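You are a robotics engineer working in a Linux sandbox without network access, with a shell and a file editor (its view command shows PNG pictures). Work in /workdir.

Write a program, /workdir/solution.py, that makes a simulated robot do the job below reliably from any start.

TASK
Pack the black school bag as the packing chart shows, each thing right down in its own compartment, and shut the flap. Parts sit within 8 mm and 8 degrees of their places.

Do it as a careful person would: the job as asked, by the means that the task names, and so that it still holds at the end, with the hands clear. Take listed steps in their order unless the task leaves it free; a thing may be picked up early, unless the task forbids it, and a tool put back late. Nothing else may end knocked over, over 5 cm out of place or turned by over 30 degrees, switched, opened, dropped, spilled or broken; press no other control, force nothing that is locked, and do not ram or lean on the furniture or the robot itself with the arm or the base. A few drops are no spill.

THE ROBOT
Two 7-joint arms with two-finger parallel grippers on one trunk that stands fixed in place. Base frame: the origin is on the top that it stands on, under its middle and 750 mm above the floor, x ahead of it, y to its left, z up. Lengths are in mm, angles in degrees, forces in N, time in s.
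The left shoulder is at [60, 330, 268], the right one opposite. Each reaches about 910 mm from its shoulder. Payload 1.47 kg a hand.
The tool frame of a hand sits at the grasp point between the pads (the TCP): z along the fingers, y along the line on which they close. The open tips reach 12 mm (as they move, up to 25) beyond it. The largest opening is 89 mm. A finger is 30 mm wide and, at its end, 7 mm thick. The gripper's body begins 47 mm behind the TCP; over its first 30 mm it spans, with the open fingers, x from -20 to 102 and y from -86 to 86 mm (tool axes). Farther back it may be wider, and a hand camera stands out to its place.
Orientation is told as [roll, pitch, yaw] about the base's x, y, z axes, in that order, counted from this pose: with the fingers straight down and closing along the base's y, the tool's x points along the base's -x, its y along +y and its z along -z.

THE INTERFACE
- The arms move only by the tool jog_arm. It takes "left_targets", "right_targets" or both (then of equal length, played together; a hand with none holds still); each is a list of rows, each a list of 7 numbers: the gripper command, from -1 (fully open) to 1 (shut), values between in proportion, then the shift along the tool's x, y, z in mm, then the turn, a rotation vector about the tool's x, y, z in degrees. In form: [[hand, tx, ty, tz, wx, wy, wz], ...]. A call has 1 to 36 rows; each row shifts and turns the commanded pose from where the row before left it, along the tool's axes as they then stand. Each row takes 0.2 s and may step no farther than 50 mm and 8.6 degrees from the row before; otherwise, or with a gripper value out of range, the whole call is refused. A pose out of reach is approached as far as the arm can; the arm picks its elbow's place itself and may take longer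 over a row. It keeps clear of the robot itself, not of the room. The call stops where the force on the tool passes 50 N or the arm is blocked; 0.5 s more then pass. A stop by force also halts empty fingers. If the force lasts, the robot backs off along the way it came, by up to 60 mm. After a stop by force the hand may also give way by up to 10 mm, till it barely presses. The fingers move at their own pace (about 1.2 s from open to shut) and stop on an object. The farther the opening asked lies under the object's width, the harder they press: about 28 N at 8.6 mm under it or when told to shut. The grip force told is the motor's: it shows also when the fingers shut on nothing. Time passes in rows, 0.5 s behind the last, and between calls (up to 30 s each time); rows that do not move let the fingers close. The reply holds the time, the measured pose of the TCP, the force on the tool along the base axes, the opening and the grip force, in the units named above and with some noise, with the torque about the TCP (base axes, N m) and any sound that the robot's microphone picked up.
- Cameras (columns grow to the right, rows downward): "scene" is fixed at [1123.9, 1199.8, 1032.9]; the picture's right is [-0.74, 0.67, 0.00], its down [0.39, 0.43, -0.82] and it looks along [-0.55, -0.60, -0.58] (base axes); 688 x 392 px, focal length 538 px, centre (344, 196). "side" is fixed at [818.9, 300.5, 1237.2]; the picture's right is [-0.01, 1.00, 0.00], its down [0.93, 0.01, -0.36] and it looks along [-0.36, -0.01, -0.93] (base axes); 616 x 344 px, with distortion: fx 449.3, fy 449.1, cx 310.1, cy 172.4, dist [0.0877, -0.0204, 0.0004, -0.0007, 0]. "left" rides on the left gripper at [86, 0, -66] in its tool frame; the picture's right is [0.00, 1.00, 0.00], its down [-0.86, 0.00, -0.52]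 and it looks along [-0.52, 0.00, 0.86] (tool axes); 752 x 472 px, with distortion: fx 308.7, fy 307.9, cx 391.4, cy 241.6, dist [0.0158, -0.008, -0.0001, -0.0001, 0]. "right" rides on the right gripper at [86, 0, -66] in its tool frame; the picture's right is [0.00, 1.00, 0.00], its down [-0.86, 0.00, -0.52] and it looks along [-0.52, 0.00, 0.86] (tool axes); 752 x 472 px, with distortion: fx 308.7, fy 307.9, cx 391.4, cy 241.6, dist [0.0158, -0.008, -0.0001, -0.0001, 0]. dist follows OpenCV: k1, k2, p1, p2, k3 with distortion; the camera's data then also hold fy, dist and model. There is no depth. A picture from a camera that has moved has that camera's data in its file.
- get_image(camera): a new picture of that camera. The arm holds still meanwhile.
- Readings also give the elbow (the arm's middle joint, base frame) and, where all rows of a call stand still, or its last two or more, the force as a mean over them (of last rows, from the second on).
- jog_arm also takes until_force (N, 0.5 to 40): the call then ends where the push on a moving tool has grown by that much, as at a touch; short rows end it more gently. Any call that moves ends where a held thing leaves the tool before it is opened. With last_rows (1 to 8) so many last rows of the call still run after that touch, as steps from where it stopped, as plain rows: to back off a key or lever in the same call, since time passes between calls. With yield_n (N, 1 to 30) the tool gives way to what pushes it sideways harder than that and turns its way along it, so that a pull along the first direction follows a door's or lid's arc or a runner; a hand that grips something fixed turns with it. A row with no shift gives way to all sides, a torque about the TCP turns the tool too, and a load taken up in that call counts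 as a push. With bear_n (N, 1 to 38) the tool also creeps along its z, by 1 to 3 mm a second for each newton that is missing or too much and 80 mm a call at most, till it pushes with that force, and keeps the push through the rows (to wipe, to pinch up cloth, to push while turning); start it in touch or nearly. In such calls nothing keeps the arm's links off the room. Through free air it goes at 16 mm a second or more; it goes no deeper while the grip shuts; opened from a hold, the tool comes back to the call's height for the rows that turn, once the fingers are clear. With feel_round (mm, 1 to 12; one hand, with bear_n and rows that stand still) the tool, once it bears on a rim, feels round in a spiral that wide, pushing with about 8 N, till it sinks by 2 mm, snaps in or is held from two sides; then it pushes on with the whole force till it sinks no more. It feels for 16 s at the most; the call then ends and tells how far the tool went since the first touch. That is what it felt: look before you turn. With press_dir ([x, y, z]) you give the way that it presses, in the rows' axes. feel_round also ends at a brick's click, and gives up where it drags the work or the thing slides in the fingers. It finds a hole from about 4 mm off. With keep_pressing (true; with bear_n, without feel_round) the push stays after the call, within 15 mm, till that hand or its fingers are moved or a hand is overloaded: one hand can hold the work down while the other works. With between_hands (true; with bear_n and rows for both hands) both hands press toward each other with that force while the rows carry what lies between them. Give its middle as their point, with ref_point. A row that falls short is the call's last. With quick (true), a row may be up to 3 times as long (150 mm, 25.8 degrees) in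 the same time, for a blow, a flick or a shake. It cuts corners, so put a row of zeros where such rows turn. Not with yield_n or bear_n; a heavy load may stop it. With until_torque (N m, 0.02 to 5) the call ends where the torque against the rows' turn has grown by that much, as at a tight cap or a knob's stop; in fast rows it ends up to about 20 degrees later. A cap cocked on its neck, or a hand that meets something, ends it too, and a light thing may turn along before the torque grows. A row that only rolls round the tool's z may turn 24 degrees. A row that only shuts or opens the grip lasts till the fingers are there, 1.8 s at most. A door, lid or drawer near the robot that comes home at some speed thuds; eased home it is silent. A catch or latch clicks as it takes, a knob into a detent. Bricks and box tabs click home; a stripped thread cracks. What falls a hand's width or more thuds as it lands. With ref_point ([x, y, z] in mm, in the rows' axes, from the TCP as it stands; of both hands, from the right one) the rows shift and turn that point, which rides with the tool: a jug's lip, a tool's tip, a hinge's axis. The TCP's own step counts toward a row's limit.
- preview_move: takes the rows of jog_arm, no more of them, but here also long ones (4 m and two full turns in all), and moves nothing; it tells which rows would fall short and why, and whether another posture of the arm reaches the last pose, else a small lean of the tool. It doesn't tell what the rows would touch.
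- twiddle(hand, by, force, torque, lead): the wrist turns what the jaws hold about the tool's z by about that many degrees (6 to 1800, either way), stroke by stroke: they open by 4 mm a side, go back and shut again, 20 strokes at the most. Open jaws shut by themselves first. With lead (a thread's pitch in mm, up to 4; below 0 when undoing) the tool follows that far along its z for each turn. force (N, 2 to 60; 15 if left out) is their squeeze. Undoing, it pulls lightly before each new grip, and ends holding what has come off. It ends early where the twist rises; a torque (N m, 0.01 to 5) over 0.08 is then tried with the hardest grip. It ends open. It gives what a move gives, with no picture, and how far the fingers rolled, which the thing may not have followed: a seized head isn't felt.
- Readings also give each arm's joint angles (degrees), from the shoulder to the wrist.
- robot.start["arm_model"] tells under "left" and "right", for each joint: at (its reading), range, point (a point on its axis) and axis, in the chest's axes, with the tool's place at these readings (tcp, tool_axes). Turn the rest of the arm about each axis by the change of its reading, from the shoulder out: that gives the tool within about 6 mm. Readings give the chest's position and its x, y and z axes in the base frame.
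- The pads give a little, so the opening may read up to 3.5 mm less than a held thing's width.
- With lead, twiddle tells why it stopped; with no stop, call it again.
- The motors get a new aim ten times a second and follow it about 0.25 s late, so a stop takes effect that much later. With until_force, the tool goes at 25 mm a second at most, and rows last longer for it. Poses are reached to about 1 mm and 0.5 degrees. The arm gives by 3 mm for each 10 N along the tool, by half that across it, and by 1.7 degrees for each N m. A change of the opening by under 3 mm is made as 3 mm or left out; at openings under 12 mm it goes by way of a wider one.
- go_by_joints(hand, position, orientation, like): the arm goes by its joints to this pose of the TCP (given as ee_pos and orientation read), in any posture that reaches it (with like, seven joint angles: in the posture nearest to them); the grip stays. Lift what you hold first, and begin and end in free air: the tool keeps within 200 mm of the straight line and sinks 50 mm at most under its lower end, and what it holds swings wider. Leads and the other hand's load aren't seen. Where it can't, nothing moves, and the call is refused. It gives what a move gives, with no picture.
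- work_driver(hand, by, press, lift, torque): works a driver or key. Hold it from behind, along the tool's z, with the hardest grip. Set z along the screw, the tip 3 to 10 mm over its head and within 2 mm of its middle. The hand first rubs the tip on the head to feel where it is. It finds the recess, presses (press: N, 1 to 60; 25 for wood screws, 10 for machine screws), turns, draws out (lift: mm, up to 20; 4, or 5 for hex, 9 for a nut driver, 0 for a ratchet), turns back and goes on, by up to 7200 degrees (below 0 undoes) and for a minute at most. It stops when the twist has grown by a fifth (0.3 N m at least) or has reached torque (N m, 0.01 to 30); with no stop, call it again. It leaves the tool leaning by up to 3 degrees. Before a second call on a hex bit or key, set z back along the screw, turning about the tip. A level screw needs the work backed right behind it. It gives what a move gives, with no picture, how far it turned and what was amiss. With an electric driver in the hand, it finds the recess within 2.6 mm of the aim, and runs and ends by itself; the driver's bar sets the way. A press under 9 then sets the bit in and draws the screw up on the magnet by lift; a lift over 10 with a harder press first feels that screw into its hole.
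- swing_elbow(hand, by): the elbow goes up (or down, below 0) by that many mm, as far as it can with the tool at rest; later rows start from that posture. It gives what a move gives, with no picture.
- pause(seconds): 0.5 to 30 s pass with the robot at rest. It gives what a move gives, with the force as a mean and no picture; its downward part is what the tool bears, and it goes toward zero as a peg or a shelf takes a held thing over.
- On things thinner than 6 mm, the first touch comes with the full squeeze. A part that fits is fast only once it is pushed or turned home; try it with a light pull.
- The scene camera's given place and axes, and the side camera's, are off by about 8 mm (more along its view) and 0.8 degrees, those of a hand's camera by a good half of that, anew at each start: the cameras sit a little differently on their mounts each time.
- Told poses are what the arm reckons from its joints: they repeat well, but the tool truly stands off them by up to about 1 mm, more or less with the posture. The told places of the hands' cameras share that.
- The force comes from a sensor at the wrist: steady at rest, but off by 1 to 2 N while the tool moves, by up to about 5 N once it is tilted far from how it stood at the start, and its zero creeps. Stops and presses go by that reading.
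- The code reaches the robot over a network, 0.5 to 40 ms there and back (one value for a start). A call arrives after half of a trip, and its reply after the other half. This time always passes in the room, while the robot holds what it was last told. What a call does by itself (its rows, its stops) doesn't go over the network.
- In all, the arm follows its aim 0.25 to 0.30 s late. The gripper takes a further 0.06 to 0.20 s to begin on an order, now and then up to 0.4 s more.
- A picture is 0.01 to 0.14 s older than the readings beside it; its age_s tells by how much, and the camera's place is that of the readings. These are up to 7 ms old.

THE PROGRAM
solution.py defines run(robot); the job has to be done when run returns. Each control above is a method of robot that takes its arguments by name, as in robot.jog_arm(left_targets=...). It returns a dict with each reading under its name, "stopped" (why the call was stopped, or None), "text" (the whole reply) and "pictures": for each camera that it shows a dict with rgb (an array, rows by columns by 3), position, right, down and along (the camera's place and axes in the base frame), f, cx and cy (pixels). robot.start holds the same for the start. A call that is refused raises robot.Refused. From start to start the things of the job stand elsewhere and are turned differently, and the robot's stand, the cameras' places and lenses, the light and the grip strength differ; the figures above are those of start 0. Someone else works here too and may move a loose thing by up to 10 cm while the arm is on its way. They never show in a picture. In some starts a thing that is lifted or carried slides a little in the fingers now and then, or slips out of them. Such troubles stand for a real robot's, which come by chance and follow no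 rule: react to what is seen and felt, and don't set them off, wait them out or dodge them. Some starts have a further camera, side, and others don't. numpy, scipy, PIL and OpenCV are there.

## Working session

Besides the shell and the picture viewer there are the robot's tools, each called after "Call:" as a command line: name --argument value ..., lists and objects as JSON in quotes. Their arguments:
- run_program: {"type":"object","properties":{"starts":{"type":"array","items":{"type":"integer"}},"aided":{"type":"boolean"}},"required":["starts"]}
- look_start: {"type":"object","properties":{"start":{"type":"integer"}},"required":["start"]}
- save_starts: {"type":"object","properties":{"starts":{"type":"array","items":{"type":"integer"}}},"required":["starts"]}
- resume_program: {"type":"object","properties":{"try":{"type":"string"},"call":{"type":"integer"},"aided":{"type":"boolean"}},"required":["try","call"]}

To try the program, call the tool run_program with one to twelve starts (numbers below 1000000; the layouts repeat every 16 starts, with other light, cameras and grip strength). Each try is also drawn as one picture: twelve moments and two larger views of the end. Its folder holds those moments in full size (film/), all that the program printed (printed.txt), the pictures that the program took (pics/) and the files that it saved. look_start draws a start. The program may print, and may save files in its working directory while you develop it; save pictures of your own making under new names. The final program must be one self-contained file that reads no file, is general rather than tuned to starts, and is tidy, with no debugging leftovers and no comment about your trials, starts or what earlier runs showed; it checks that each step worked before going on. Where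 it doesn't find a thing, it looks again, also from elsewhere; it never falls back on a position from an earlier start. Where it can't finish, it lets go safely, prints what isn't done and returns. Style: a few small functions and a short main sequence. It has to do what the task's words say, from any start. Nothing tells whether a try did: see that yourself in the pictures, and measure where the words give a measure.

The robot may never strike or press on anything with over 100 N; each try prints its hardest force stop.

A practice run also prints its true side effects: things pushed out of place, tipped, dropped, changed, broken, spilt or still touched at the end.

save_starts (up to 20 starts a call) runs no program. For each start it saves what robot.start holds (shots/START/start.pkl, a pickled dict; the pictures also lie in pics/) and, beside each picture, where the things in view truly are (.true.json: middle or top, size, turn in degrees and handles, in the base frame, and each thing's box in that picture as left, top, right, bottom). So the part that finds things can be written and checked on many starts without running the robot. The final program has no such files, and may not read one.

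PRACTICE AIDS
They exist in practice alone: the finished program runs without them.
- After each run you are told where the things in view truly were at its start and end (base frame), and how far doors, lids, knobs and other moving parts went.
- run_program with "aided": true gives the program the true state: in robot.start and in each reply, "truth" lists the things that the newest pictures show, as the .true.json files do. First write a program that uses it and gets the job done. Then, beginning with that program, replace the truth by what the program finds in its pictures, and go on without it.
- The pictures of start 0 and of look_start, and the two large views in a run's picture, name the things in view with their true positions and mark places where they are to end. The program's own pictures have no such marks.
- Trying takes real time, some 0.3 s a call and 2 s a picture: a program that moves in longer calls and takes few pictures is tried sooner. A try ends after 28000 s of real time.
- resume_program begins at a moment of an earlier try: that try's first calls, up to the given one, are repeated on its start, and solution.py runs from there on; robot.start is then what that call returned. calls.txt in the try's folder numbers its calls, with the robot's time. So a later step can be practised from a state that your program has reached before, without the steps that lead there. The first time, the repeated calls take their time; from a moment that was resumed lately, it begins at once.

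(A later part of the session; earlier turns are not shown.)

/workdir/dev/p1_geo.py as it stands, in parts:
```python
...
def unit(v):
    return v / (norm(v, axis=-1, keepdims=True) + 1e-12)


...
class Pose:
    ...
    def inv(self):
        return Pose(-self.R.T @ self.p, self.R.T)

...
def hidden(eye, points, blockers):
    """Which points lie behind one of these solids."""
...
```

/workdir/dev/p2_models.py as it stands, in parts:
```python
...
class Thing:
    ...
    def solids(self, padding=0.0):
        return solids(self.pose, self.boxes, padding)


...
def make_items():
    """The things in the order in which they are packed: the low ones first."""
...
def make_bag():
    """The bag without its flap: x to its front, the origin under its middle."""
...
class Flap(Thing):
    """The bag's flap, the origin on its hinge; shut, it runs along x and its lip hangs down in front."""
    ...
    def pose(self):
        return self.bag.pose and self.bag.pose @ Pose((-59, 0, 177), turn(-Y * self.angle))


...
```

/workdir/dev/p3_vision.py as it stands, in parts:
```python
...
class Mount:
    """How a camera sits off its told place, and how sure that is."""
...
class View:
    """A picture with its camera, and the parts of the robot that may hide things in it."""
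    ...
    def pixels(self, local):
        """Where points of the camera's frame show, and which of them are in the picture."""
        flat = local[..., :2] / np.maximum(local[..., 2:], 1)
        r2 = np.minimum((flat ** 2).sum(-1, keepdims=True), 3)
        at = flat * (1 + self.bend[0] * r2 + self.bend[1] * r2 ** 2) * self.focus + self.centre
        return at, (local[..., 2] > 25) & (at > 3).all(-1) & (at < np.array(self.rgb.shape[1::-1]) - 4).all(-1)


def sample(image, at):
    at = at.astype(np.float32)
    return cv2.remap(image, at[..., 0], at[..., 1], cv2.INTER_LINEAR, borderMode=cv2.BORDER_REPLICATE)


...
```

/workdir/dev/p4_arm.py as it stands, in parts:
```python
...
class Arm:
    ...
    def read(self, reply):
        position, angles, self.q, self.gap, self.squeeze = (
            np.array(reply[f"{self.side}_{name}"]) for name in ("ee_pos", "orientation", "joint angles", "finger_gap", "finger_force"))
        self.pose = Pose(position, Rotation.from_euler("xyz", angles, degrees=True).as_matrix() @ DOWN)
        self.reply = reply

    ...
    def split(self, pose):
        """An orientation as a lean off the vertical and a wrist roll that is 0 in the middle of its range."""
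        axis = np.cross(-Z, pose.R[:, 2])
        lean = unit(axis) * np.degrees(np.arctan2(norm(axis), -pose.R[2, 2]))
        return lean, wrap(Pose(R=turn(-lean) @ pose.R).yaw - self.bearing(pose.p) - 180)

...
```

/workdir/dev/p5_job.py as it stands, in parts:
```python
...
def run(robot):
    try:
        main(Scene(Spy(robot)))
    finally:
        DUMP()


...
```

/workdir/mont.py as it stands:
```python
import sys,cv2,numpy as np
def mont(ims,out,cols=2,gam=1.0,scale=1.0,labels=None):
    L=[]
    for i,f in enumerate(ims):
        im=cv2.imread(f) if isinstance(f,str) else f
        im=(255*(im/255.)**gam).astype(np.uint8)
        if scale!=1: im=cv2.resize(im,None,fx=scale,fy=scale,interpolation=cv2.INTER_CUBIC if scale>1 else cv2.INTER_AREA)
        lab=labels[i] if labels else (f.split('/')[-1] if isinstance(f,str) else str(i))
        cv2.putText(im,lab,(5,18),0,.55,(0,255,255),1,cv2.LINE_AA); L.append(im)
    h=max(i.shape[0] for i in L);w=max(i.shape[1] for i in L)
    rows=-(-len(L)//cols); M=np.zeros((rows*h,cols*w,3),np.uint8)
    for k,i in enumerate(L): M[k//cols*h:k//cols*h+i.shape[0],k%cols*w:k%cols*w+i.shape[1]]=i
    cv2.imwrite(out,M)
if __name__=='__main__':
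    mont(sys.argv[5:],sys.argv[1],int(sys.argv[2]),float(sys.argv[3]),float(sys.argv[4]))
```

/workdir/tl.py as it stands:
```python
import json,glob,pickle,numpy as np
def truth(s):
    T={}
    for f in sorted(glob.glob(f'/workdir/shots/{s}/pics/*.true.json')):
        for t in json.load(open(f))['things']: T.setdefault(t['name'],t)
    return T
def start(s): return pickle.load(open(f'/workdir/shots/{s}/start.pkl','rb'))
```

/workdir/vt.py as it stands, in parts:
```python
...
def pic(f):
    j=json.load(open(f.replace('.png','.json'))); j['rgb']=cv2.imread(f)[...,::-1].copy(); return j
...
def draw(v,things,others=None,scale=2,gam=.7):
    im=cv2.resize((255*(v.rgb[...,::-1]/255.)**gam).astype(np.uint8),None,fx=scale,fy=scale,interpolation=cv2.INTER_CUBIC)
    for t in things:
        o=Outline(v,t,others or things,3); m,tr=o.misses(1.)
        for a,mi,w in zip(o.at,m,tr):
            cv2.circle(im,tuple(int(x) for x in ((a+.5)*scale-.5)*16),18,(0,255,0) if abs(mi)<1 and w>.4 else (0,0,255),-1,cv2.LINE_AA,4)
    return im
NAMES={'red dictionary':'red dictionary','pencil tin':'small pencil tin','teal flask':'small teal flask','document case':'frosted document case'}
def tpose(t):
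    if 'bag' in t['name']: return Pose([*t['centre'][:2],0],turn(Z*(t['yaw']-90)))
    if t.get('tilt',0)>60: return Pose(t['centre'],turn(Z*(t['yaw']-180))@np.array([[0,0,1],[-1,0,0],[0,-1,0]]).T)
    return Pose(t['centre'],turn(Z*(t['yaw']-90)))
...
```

View /workdir/v/a.png

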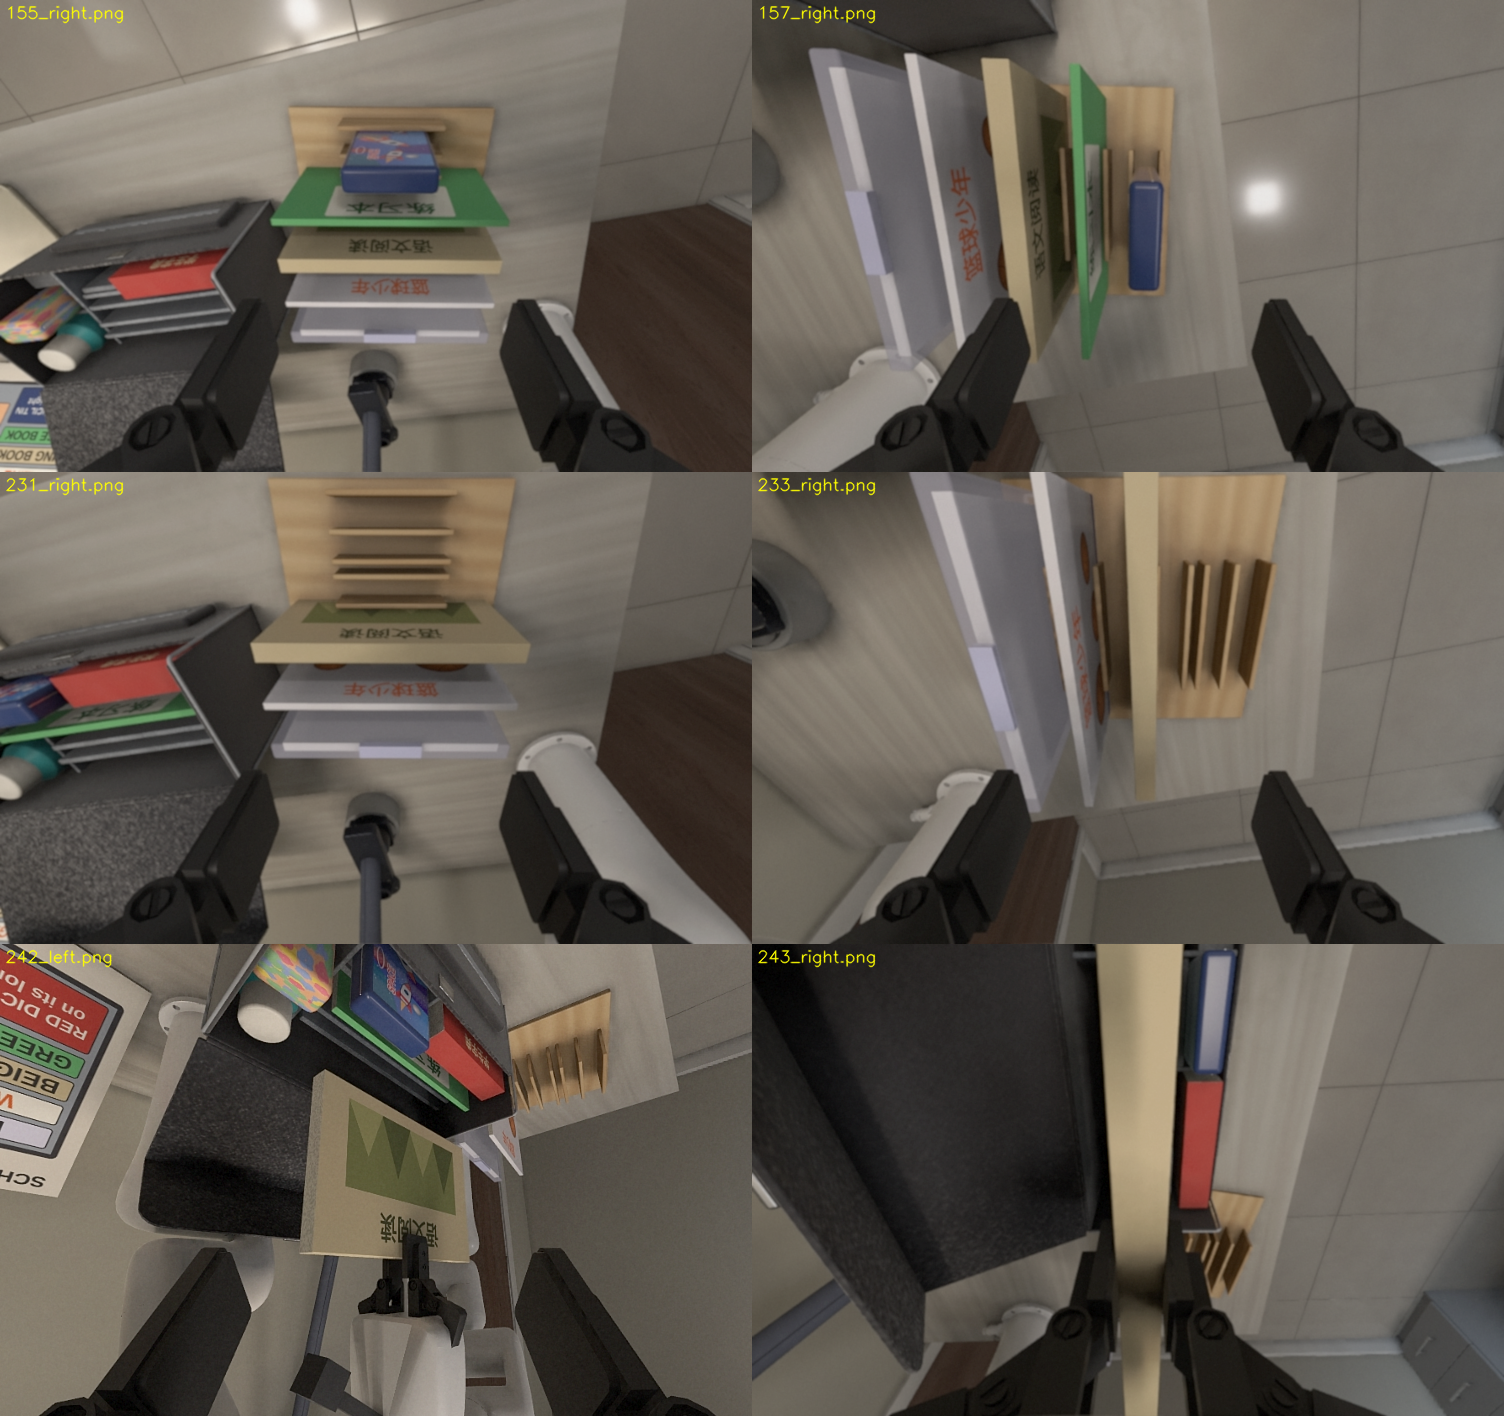

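```bash
cd /workdir; cat >> vt.py <<'E'
def load(run):
    """recorded views of a run: each with .rec, .truth (name -> entry) and .file"""
    R=pickle.load(open(f'/workdir/runs/{run}/recs.pkl','rb'))
    F=sorted(f for f in glob.glob(f'/workdir/runs/{run}/pics/*.png') if '000_' not in f and 'scene' not in f and 'side' not in f)
    M={}; V=[]; T={}
    for f in glob.glob(f'/workdir/shots/{int(run.split("start")[1])%16}/pics/*.true.json'):
        T.update({t['name']:t for t in json.load(open(f))['things']})
    for r,f in zip(R,F):
        if r['side'] not in M:
            M[r['side']]=Mount(); M[r['side']].step,M[r['side']].information=r['mount']
        v=View(pic(f),M[r['side']],r['blockers']); v.rec,v.file=r,f
        T={**T,**{t['name']:t for t in r['truth']}}; v.truth=T; v.fresh={t['name'] for t in r['truth']}
        V.append(v)
    return V
def world(v):
    """things at their true poses"""
    bag=make_bag(); items=make_items(); flap=Flap(bag)
    for t in [bag]+items: t.pose=tpose(v.truth[NAMES.get(t.name,t.name)])
    return bag,flap,items
E
python - <<'E'
exec(open('/workdir/vt.py').read())
import matplotlib
E
python - <<'E'
exec(open('/workdir/vt.py').read())
rng=np.random.default_rng(0)
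out={}
for s in (1,3,4,5,6,7):
    V=load(f'010_start{s}')
    for v in V:
        if v.rec['stack'][1]!='look' or v.rec['stack'][2] not in('pick','stand_up'): continue
        bag,flap,items=world(v)
        img=cv2.GaussianBlur(v.rgb,(0,0),0.8)
        L=np.log(img+6); ch=np.stack([L[...,0]-L[...,1],L[...,2]-L[...,1],L.mean(2)],-1)
        ref=np.median(ch[:300].reshape(-1,3),0); ref[2]=np.percentile(ch[...,2],80)
        out.setdefault('ref',[]).append(np.r_[s,ref][None])
        for t in items:
            if t.pose.p[2]>100 or NAMES.get(t.name,t.name) not in v.fresh: continue
            if 60<t.pose.p[1]<400: continue
            h=t.size/2
            for ax in range(3):
              for sg in (1,-1):
                P=rng.uniform(-1,1,(60,3))*(h-2.5)*(0.6 if t.round else 1); P[:,ax]=sg*h[ax]
                W=t.pose@P; at,seen=v.pixels(v.pose.inv()@W)
                n=t.pose.R[:,ax]*sg
                seen&=unit(v.pose.p-W)@n>0.15
                seen&=~hidden(v.pose.p,W,np.vstack([v.blockers]+[o.solids(3) for o in items+[bag,flap] if o is not t]))
                if seen.any():
                    c=sample(ch.astype(np.float32),at[seen][None])[0]-ref
                    out.setdefault((t.name,'top' if n[2]>.9 else 'side'),[]).append(np.c_[np.full(len(c),s),c])
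out={k:np.vstack(x) for k,x in out.items()}
pickle.dump(out,open('v/col.pkl','wb'))
for k,x in sorted(out.items(),key=str):
    print(k,len(x))
    print('   ',*[np.median(x[x[:,0]==s,1:],0) for s in (1,3,4,5,6,7) if (x[:,0]==s).any()])
    print('    q10',np.percentile(x[:,1:],10,0),'q90',np.percentile(x[:,1:],90,0))
E
```

```text
ref 79
    [ 0.07 -0.11  4.89] [ 0.11 -0.15  4.84] [ 0.02 -0.09  4.93] [ 0.1  -0.17  4.72] [ 0.02 -0.04  4.77] [ 0.04 -0.12  4.89]
    q10 [ 0.02 -0.18  4.62] q90 [ 0.11 -0.08  4.98]
('beige reading book', 'side') 726
    [ 0.05 -0.2  -0.56] [ 0.05 -0.19 -0.43] [ 0.06 -0.19 -0.51] [ 0.05 -0.19 -0.35] [ 0.05 -0.21 -0.5 ] [ 0.05 -0.2  -0.57]
    q10 [-0.05 -0.42 -1.1 ] q90 [ 0.09 -0.16 -0.11]
('beige reading book', 'top') 1200
    [ 0.06 -0.18  0.16] [ 0.06 -0.18  0.13] [ 0.06 -0.17  0.14] [ 0.06 -0.18  0.12] [ 0.07 -0.18  0.06] [ 0.08 -0.19  0.16]
    q10 [ 0.05 -0.19 -0.11] q90 [ 0.08 -0.16  0.24]
('document case', 'side') 1042
    [-0.03  0.13 -0.13] [-0.03  0.13 -0.01] [-0.02  0.12 -0.07] [-0.04  0.13 -0.08] [-0.03  0.12 -0.02] [-0.02  0.11 -0.04]
    q10 [-0.04  0.07 -0.31] q90 [0.02 0.15 0.21]
('document case', 'top') 2215
    [-0.02  0.12  0.22] [-0.03  0.14  0.2 ] [-0.03  0.13  0.12] [-0.04  0.14  0.17] [-0.02  0.13  0.19] [-0.01  0.12  0.18]
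    q10 [-0.04  0.1   0.01] q90 [-0.01  0.22  0.41]
('flowered pencil case', 'side') 546
    [ 0.08 -0.14 -0.36] [ 0.02 -0.06 -0.21] [ 0.01 -0.06  0.12] [ 0.02 -0.07 -0.21] [ 0.04 -0.07 -0.21]
    q10 [-0.17 -0.22 -0.35] q90 [0.19 0.05 0.13]
('flowered pencil case', 'top') 2291
    [ 0.   -0.17  0.03] [ 0.05 -0.18  0.02] [ 0.01 -0.05  0.06] [ 0.01 -0.06  0.05] [ 0.04 -0.17  0.04] [ 0.03 -0.18  0.03]
    q10 [-0.28 -0.25 -0.18] q90 [0.26 0.22 0.15]
('green exercise book', 'side') 650
    [-0.33 -0.3  -0.58] [-0.42 -0.33 -0.37] [-0.23 -0.29 -0.57] [-0.25 -0.3  -0.37] [-0.49 -0.37 -0.48] [-0.49 -0.4  -0.59]
    q10 [-0.62 -0.43 -0.8 ] q90 [ 0.08 -0.01  0.1 ]
('green exercise book', 'top') 840
    [-0.57 -0.38 -0.25] [-0.58 -0.39 -0.25] [-0.56 -0.37 -0.26] [-0.58 -0.39 -0.24] [-0.57 -0.39 -0.3 ] [-0.56 -0.39 -0.26]
    q10 [-0.6  -0.41 -0.47] q90 [-0.54 -0.36 -0.11]
('pencil tin', 'side') 480
    [ 0.09  0.15 -0.35] [ 0.07  0.27 -0.21] [ 0.07  0.24 -0.26] [ 0.09  0.21 -0.27] [ 0.04  0.25 -0.25] [ 0.04  0.22 -0.27]
    q10 [-0.24 -0.21 -0.53] q90 [ 0.17  0.43 -0.11]
('pencil tin', 'top') 480
    [-0.21  0.51 -0.81] [-0.21  0.53 -0.78] [-0.22  0.53 -0.78] [-0.24  0.56 -0.85] [-0.22  0.53 -0.84] [-0.22  0.52 -0.77]
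    q10 [-0.28  0.43 -0.97] q90 [-0.15  0.59 -0.61]
('red dictionary', 'side') 420
    [ 0.87 -0.1  -0.96] [ 0.88 -0.08 -0.9 ] [ 0.73 -0.11 -0.94] [ 0.93 -0.09 -0.83] [ 0.7  -0.1  -0.92] [ 0.91 -0.1  -1.05]
    q10 [ 0.36 -0.18 -1.07] q90 [ 0.99 -0.06 -0.57]
('red dictionary', 'top') 420
    [ 0.92 -0.02 -0.72] [ 0.94 -0.01 -0.6 ] [ 0.97 -0.02 -0.64] [ 0.94 -0.02 -0.67] [ 0.95 -0.02 -0.65] [ 0.94 -0.01 -0.76]
    q10 [ 0.91 -0.03 -0.86] q90 [ 0.99 -0.   -0.56]
('teal flask', 'side') 3044
    [-0.47  0.02 -0.57] [-0.63  0.04 -0.58] [-0.57  0.02 -0.54] [-0.64  0.04 -0.5 ] [-0.59  0.03 -0.59] [-0.4   0.02 -0.59]
    q10 [-0.75 -0.01 -0.75] q90 [-0.12  0.06 -0.21]
('teal flask', 'top') 2295
    [-0.01  0.01  0.21] [-0.01  0.01  0.23] [-0.01  0.01  0.3 ] [-0.02  0.02  0.27] [-0.01  0.01  0.24] [-0.01  0.01  0.24]
    q10 [-0.02  0.    0.14] q90 [-0.    0.02  0.32]
('white magazine', 'side') 881
    [-0.01  0.08 -0.24] [-0.02  0.09 -0.07] [-0.01  0.07 -0.14] [-0.02  0.09  0.02] [-0.01  0.07 -0.18] [-0.01  0.07 -0.17]
    q10 [-0.03 -0.2  -0.54] q90 [0.32 0.1  0.24]
('white magazine', 'top') 1676
    [-0.02  0.08  0.42] [-0.03  0.09  0.35] [-0.02  0.08  0.37] [-0.03  0.09  0.35] [-0.01  0.07  0.28] [-0.01  0.08  0.41]
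    q10 [-0.03  0.07  0.16] q90 [-0.    0.1   0.49]Traceback (most recent call last):
  File "<stdin>", line 2, in <module>
ModuleNotFoundError: No module named 'matplotlib'
```

```bash
cd /workdir; python - <<'E'
import tl,numpy as np
for s in range(16):
    S=tl.start(s); T=tl.truth(s)
    print(s,S['left_ee_pos'],S['left_orientation'],[round(a) for a in S['left_joint angles']],S['right_ee_pos'],S['right_orientation'],T['school bag']['centre'],T['school bag']['yaw'],list(S['pictures']), S['pictures']['scene']['position'])
E
python mont.py v/a.png 4 0.8 0.5 $(for s in $(seq 0 15); do echo shots/$s/pics/000_left.png; done)
```

```text
0 [373.2, 274.1, 352.0] [0.0, 0.0, 0.0] [72, -46, -39, 123, -27, 95, -140] [549.5, -329.8, 352.5] [0.0, -0.1, 0.0] [340.0, 228.0, 87.0] 89.0 ['scene', 'right', 'left', 'side'] [1123.9 1199.8 1032.9]
1 [310.0, 238.9, 385.0] [0.0, 0.0, 0.0] [50, -42, -17, 124, -12, 96, -145] [433.6, -329.4, 357.3] [-0.1, 0.0, 0.0] [329.0, 214.0, 87.0] 88.0 ['scene', 'right', 'left', 'side'] [1094.   719.   827.7]
2 [367.1, 281.5, 318.8] [0.0, -0.1, 0.0] [62, -44, -36, 131, -24, 88, -145] [389.1, -46.0, 334.1] [0.0, 0.0, 0.0] [463.0, 211.0, 97.0] 85.0 ['scene', 'right', 'left', 'side'] [1125.8  709.8  822. ]
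3 [344.7, 308.2, 383.4] [0.0, 0.0, 0.0] [59, -46, -31, 122, -22, 100, -148] [549.7, -330.3, 357.0] [0.0, 0.0, -0.1] [349.0, 210.0, 87.0] 85.0 ['scene', 'right', 'left', 'side'] [ 912.9 1307.9  988. ]
4 [300.5, 250.8, 394.2] [0.3, 0.1, -0.2] [36, -42, -10, 124, -7, 98, -152] [317.4, -47.2, 378.3] [-0.1, -0.1, 0.0] [306.0, 202.0, 87.0] 78.0 ['scene', 'right', 'left', 'side'] [1330.8  997.2  906.7]
5 [448.8, 289.0, 332.9] [0.0, 0.0, 0.0] [6, -17, 0, 117, 0, 80, -174] [549.8, -330.1, 332.9] [0.0, -0.1, -0.1] [338.0, 192.0, 87.0] 102.0 ['scene', 'right', 'left', 'side'] [1351.9 1261.7 1409.8]
6 [385.9, 255.7, 287.3] [0.0, 0.0, 0.1] [58, -36, -35, 133, -20, 79, -147] [549.0, -330.7, 287.0] [-0.1, 0.1, -0.1] [329.0, 211.0, 87.0] 89.0 ['scene', 'right', 'left', 'side'] [1045.6 -156.3 1026.6]
7 [392.9, 245.1, 339.9] [0.0, 0.0, 0.0] [49, -30, -26, 123, -13, 84, -153] [549.6, -330.3, 340.0] [0.0, 0.0, -0.1] [336.0, 214.0, 87.0] 89.0 ['scene', 'right', 'left', 'side'] [791.1 878.  976.2]
8 [358.7, 292.3, 372.7] [0.1, 0.0, 0.0] [64, -45, -34, 122, -24, 97, -145] [433.9, -330.0, 356.8] [0.0, 0.0, 0.0] [341.0, 187.0, 87.0] 91.0 ['scene', 'right', 'left', 'side'] [1144.5  573.2  825.5]
9 [519.9, 497.6, 178.9] [0.0, 0.0, 0.0] [27, 10, -49, 117, 9, 57, 153] [665.2, -329.8, 216.1] [0.0, 0.0, 0.0] [332.0, 223.0, 87.0] 84.0 ['scene', 'right', 'left', 'side'] [ 976.1 -106.1 1093.3]
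10 [364.2, 285.6, 336.5] [-0.1, 0.0, 0.0] [54, -42, -31, 128, -20, 89, -149] [433.7, -329.9, 337.0] [0.0, 0.0, 0.0] [345.0, 197.0, 87.0] 83.0 ['scene', 'right', 'left', 'side'] [ 948.3 -202.1 1068.9]
11 [380.9, 263.3, 340.9] [0.0, 0.0, 0.0] [45, -33, -24, 125, -13, 85, -155] [549.2, -330.1, 341.2] [0.0, 0.0, 0.0] [323.0, 205.0, 87.0] 85.0 ['scene', 'right', 'left', 'side'] [ 812.3  823.4 1054.8]
12 [369.8, 278.4, 336.1] [-0.1, 0.1, -0.2] [30, -33, -15, 128, -8, 84, -162] [434.2, -329.6, 336.4] [0.1, -0.1, 0.0] [351.0, 198.0, 87.0] 103.0 ['scene', 'right', 'left', 'side'] [ 859.8  886.2 1351.6]
13 [468.0, 400.7, 316.8] [0.0, 0.0, 0.0] [-33, -14, 20, 116, 5, 77, 166] [433.9, -330.2, 316.5] [0.0, 0.0, 0.0] [357.0, 215.0, 87.0] 90.0 ['scene', 'right', 'left', 'side'] [1059.4  915.3 1304.9]
14 [319.0, 228.1, 392.8] [-0.1, 0.2, 0.3] [49, -39, -17, 122, -10, 96, -145] [434.2, -330.3, 356.6] [0.0, 0.0, -0.1] [359.0, 199.0, 87.0] 103.0 ['scene', 'right', 'left', 'side'] [ 881.3 -378.  1003.4]
15 [359.2, 291.8, 356.3] [0.0, -0.1, 0.0] [64, -46, -35, 125, -24, 95, -144] [549.3, -329.9, 356.9] [0.0, 0.0, -0.1] [353.0, 216.0, 87.0] 82.0 ['scene', 'right', 'left', 'side'] [1099.7  825.9  730.9]
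```

View /workdir/v/a.png

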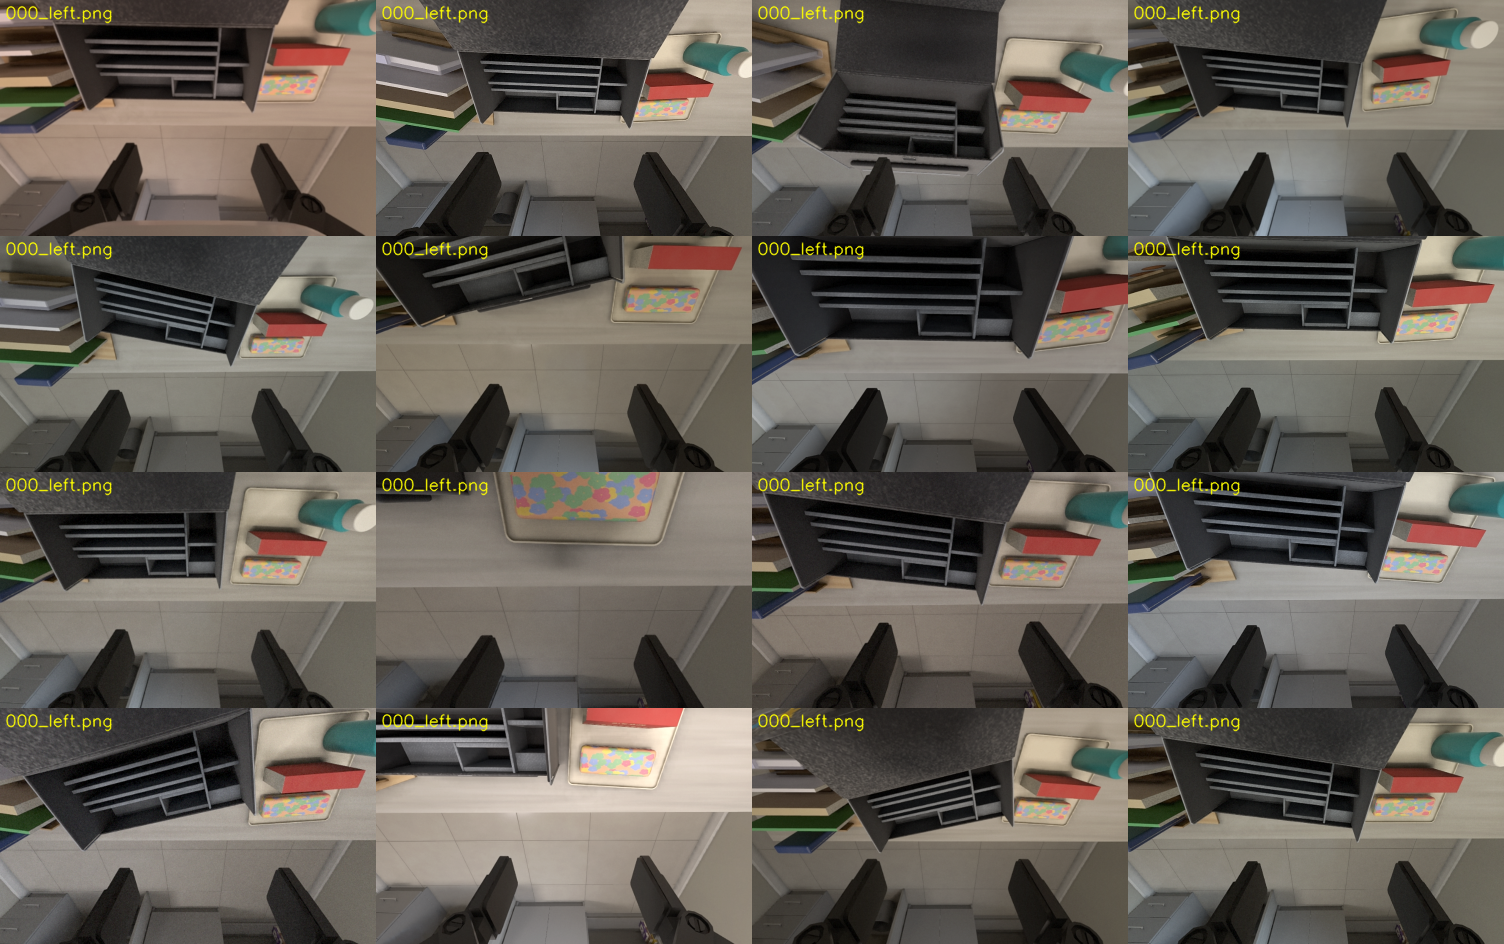

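```bash
cd /workdir; python - <<'E'
exec(open('/workdir/vt.py').read())
ims=[]
def crop(v,t,al,sc=3,half=(130,100)):
    im=draw(v,[t],al,sc,.8); c=v.pixels(v.pose.inv()@t.pose.p)[0]
    c=np.clip(c,half,(752-half[0],472-half[1])).astype(int)
    return im[(c[1]-half[1])*sc:(c[1]+half[1])*sc,(c[0]-half[0])*sc:(c[0]+half[0])*sc]
for s in (1,3,4):
    V=load(f'010_start{s}')
    W=[v for v in V if v.rec['stack'][1]=='look' and v.rec['stack'][2]=='stand_up'][:2]
    for v in W:
        bag,flap,items=world(v); ims.append(crop(v,items[1],[bag,flap]+items))
mont(ims,'v/a.png',2)
E
```

```text
(no output)
```

View /workdir/v/a.png

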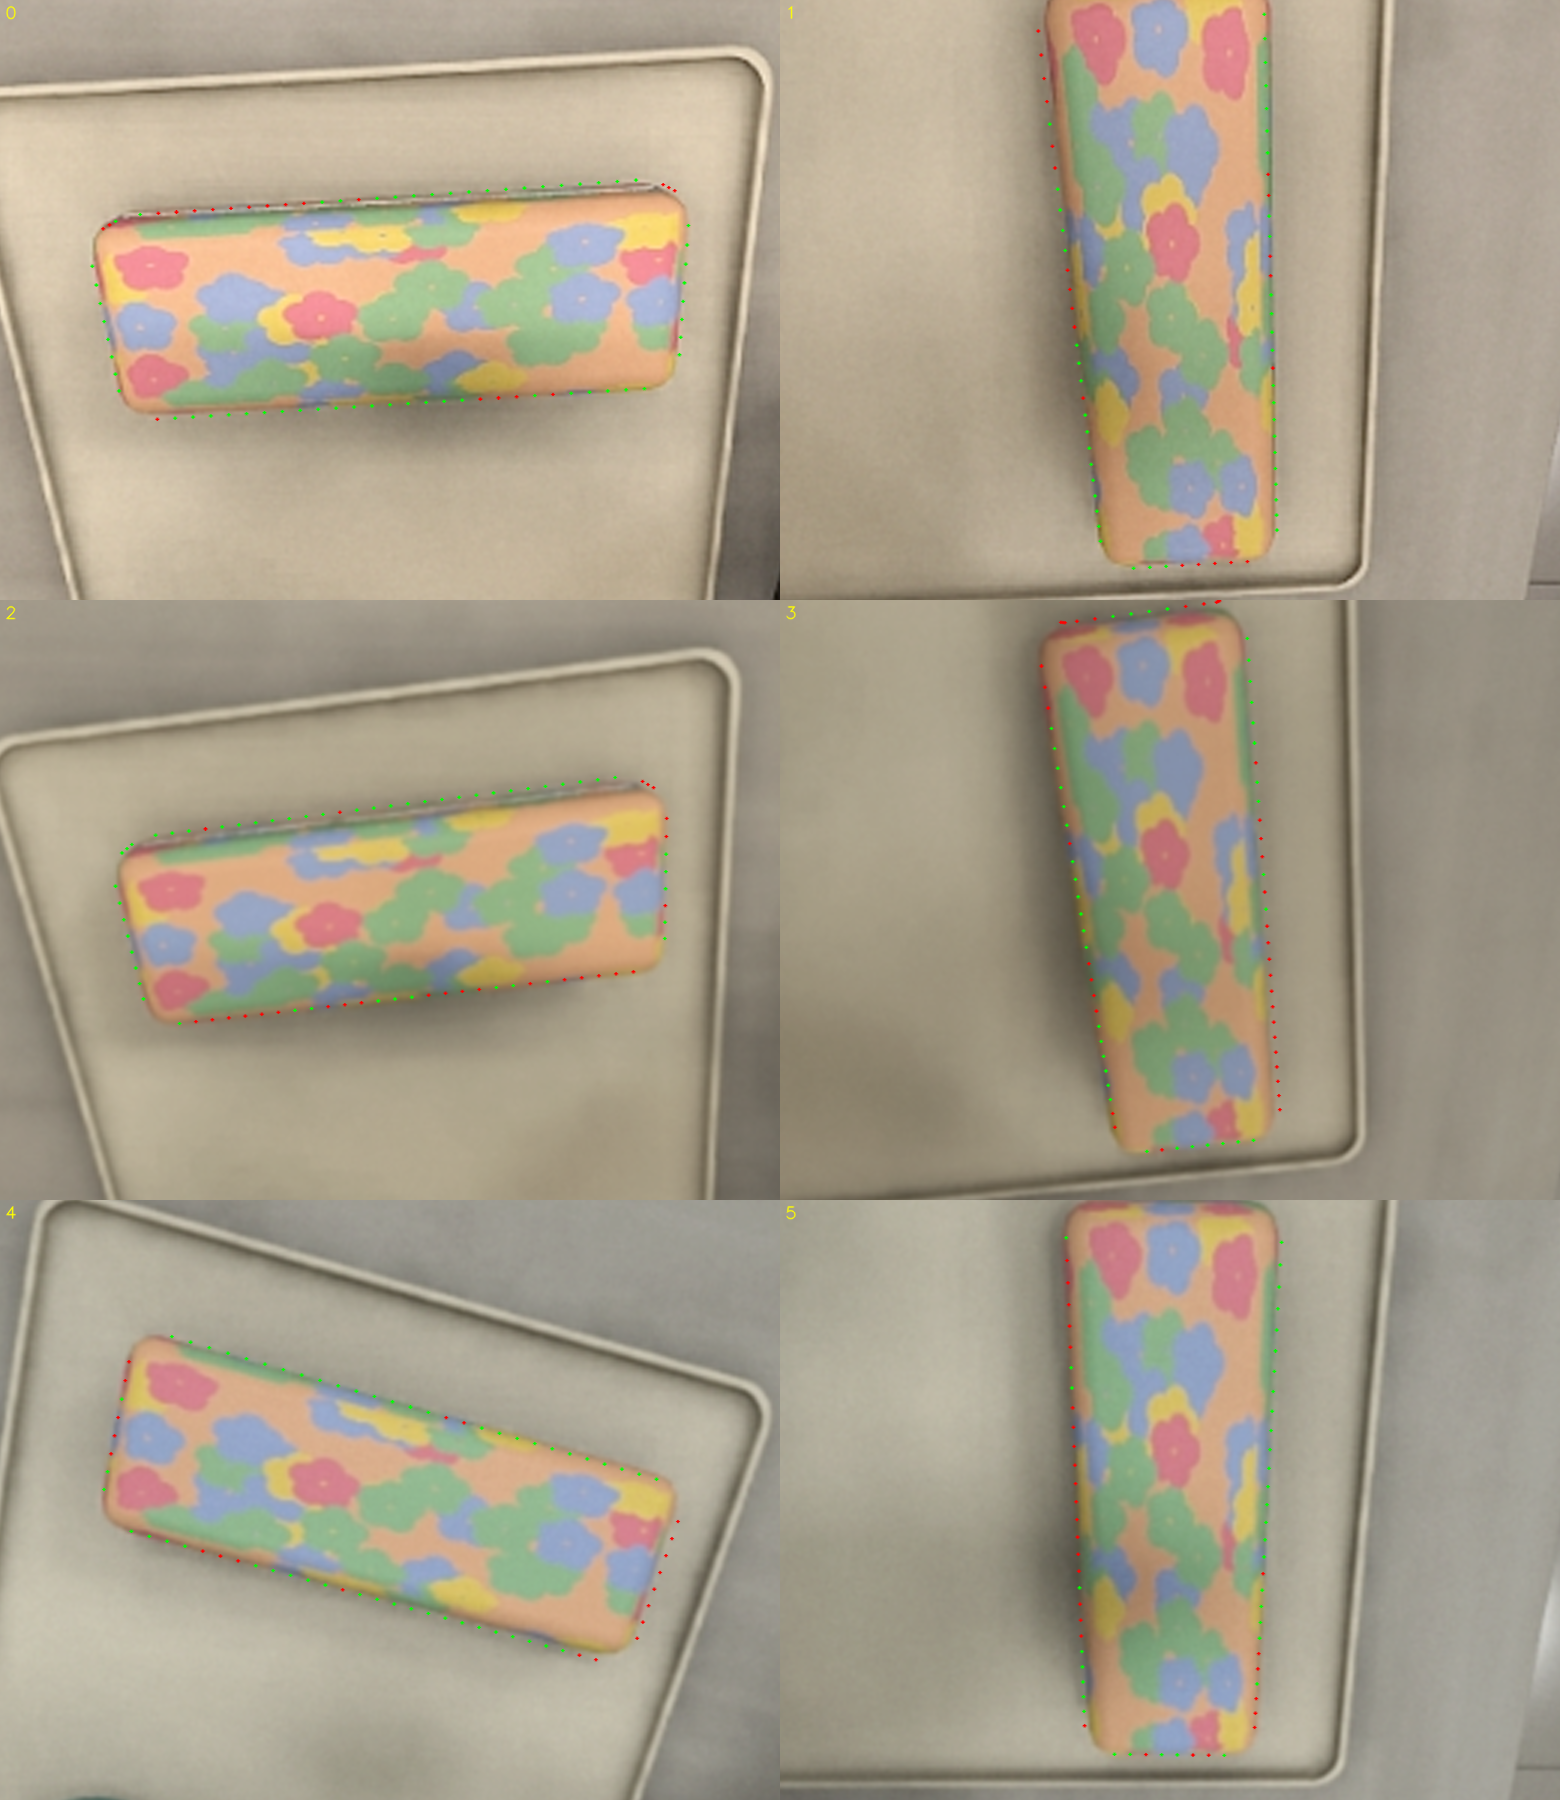

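```bash
cd /workdir; python - <<'E'
exec(open('/workdir/vt.py').read())
def colour(v):
    L=np.log(cv2.GaussianBlur(v.rgb,(0,0),0.7)+6); ch=np.dstack([L[...,0]-L[...,1],L[...,2]-L[...,1],L.mean(2)])
    few=ch[::4,::4].reshape(-1,3); b=np.percentile(few[:,2],(55,95)); few=few[(few[:,2]>b[0])&(few[:,2]<b[1])]
    return (ch-np.median(few,0)).astype(np.float32), np.median(few,0)
rng=np.random.default_rng(0); C=[];B=[]
for s in (1,3,4,5,6,7):
    V=load(f'010_start{s}')
    for side in ('left','right'):
        r=np.array([colour(v)[1] for v in V if v.rec['side']==side]); print(s,side,np.median(r,0),np.percentile(r-np.median(r,0),[0,10,90,100],0).T.ravel())
    for v in V:
        if v.rec['stack'][1]=='look' and v.rec['stack'][2]=='stand_up':
            bag,flap,items=world(v); t=items[1]; P=rng.uniform(-1,1,(400,3))*(t.size/2-4); P[:,0]=16
            at,seen=v.pixels(v.pose.inv()@(t.pose@P)); C.append(sample(colour(v)[0],at[seen][None])[0])
        if v.rec['stack'][2]=='survey':
            bag,flap,items=world(v); P=rng.uniform((-55,-150,0),(78,150,120),(200,3))
            at,seen=v.pixels(v.pose.inv()@(bag.pose@P)); B.append(sample(colour(v)[0],at[seen][None])[0])
C=np.vstack(C); B=np.vstack(B)
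_,lab,cen=cv2.kmeans(C*np.float32([1,1,.3]),6,None,(3,50,1e-3),5,cv2.KMEANS_PP_CENTERS)
for k in range(6): x=C[lab[:,0]==k]; print(len(x),np.median(x,0),x.std(0))
print('bag',np.percentile(B,[2,10,50,90,98],0))
E
```

```text
1 left [ 0.08 -0.12  4.79] [-0.01 -0.    0.    0.01 -0.02 -0.    0.02  0.04 -0.16 -0.09  0.27  0.32]
1 right [ 0.06 -0.09  4.65] [-0.01 -0.01  0.    0.01 -0.04 -0.04  0.01  0.01 -0.09 -0.06  0.07  0.11]
3 left [ 0.05 -0.13  4.7 ] [-0.03 -0.02  0.02  0.02 -0.01 -0.    0.04  0.06 -0.14 -0.11  0.17  0.23]
3 right [ 0.14 -0.16  4.76] [-0.02 -0.02  0.01  0.02 -0.03 -0.03  0.04  0.06 -0.16 -0.12  0.1   0.17]
4 left [ 0.02 -0.09  4.71] [-0.   -0.    0.    0.   -0.03 -0.02  0.01  0.01 -0.2  -0.14  0.2   0.23]
4 right [ 0.05 -0.1   4.83] [-0.   -0.    0.    0.   -0.03 -0.03  0.01  0.01 -0.09 -0.05  0.07  0.16]
5 left [ 0.08 -0.16  4.63] [-0.   -0.    0.01  0.01 -0.01 -0.    0.02  0.03 -0.14 -0.1   0.14  0.26]
5 right [ 0.1  -0.18  4.52] [-0.01 -0.    0.01  0.01 -0.02 -0.01  0.01  0.02 -0.19 -0.08  0.06  0.19]
6 left [ 0.04 -0.06  4.67] [-0.01 -0.    0.03  0.03 -0.03 -0.03  0.01  0.01 -0.13 -0.07  0.14  0.19]
6 right [-0.   -0.02  4.79] [-0.01 -0.01  0.02  0.02 -0.06 -0.06  0.01  0.01 -0.23 -0.18  0.11  0.18]
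7 left [ 0.02 -0.12  4.63] [-0.03 -0.01  0.02  0.02 -0.01 -0.01  0.01  0.05 -0.12 -0.09  0.3   0.38]
7 right [ 0.04 -0.11  4.65] [-0.03 -0.02  0.01  0.02 -0.04 -0.04  0.03  0.04 -0.14 -0.05  0.09  0.17]
2917 [ 0.01 -0.05  0.09] [0.05 0.07 0.16]
676 [0.54 0.14 0.01] [0.08 0.07 0.08]
1882 [-0.29 -0.23 -0.06] [0.07 0.07 0.12]
1435 [-0.15  0.27  0.09] [0.06 0.08 0.11]
488 [ 0.11 -0.55  0.06] [0.06 0.11 0.16]
2202 [ 0.24 -0.2   0.09] [0.06 0.06 0.13]
bag [[-0.12 -0.01 -2.76]
 [-0.08  0.04 -2.33]
 [-0.06  0.1  -1.09]
 [ 0.01  0.13 -0.22]
 [ 0.05  0.16 -0.02]]
```

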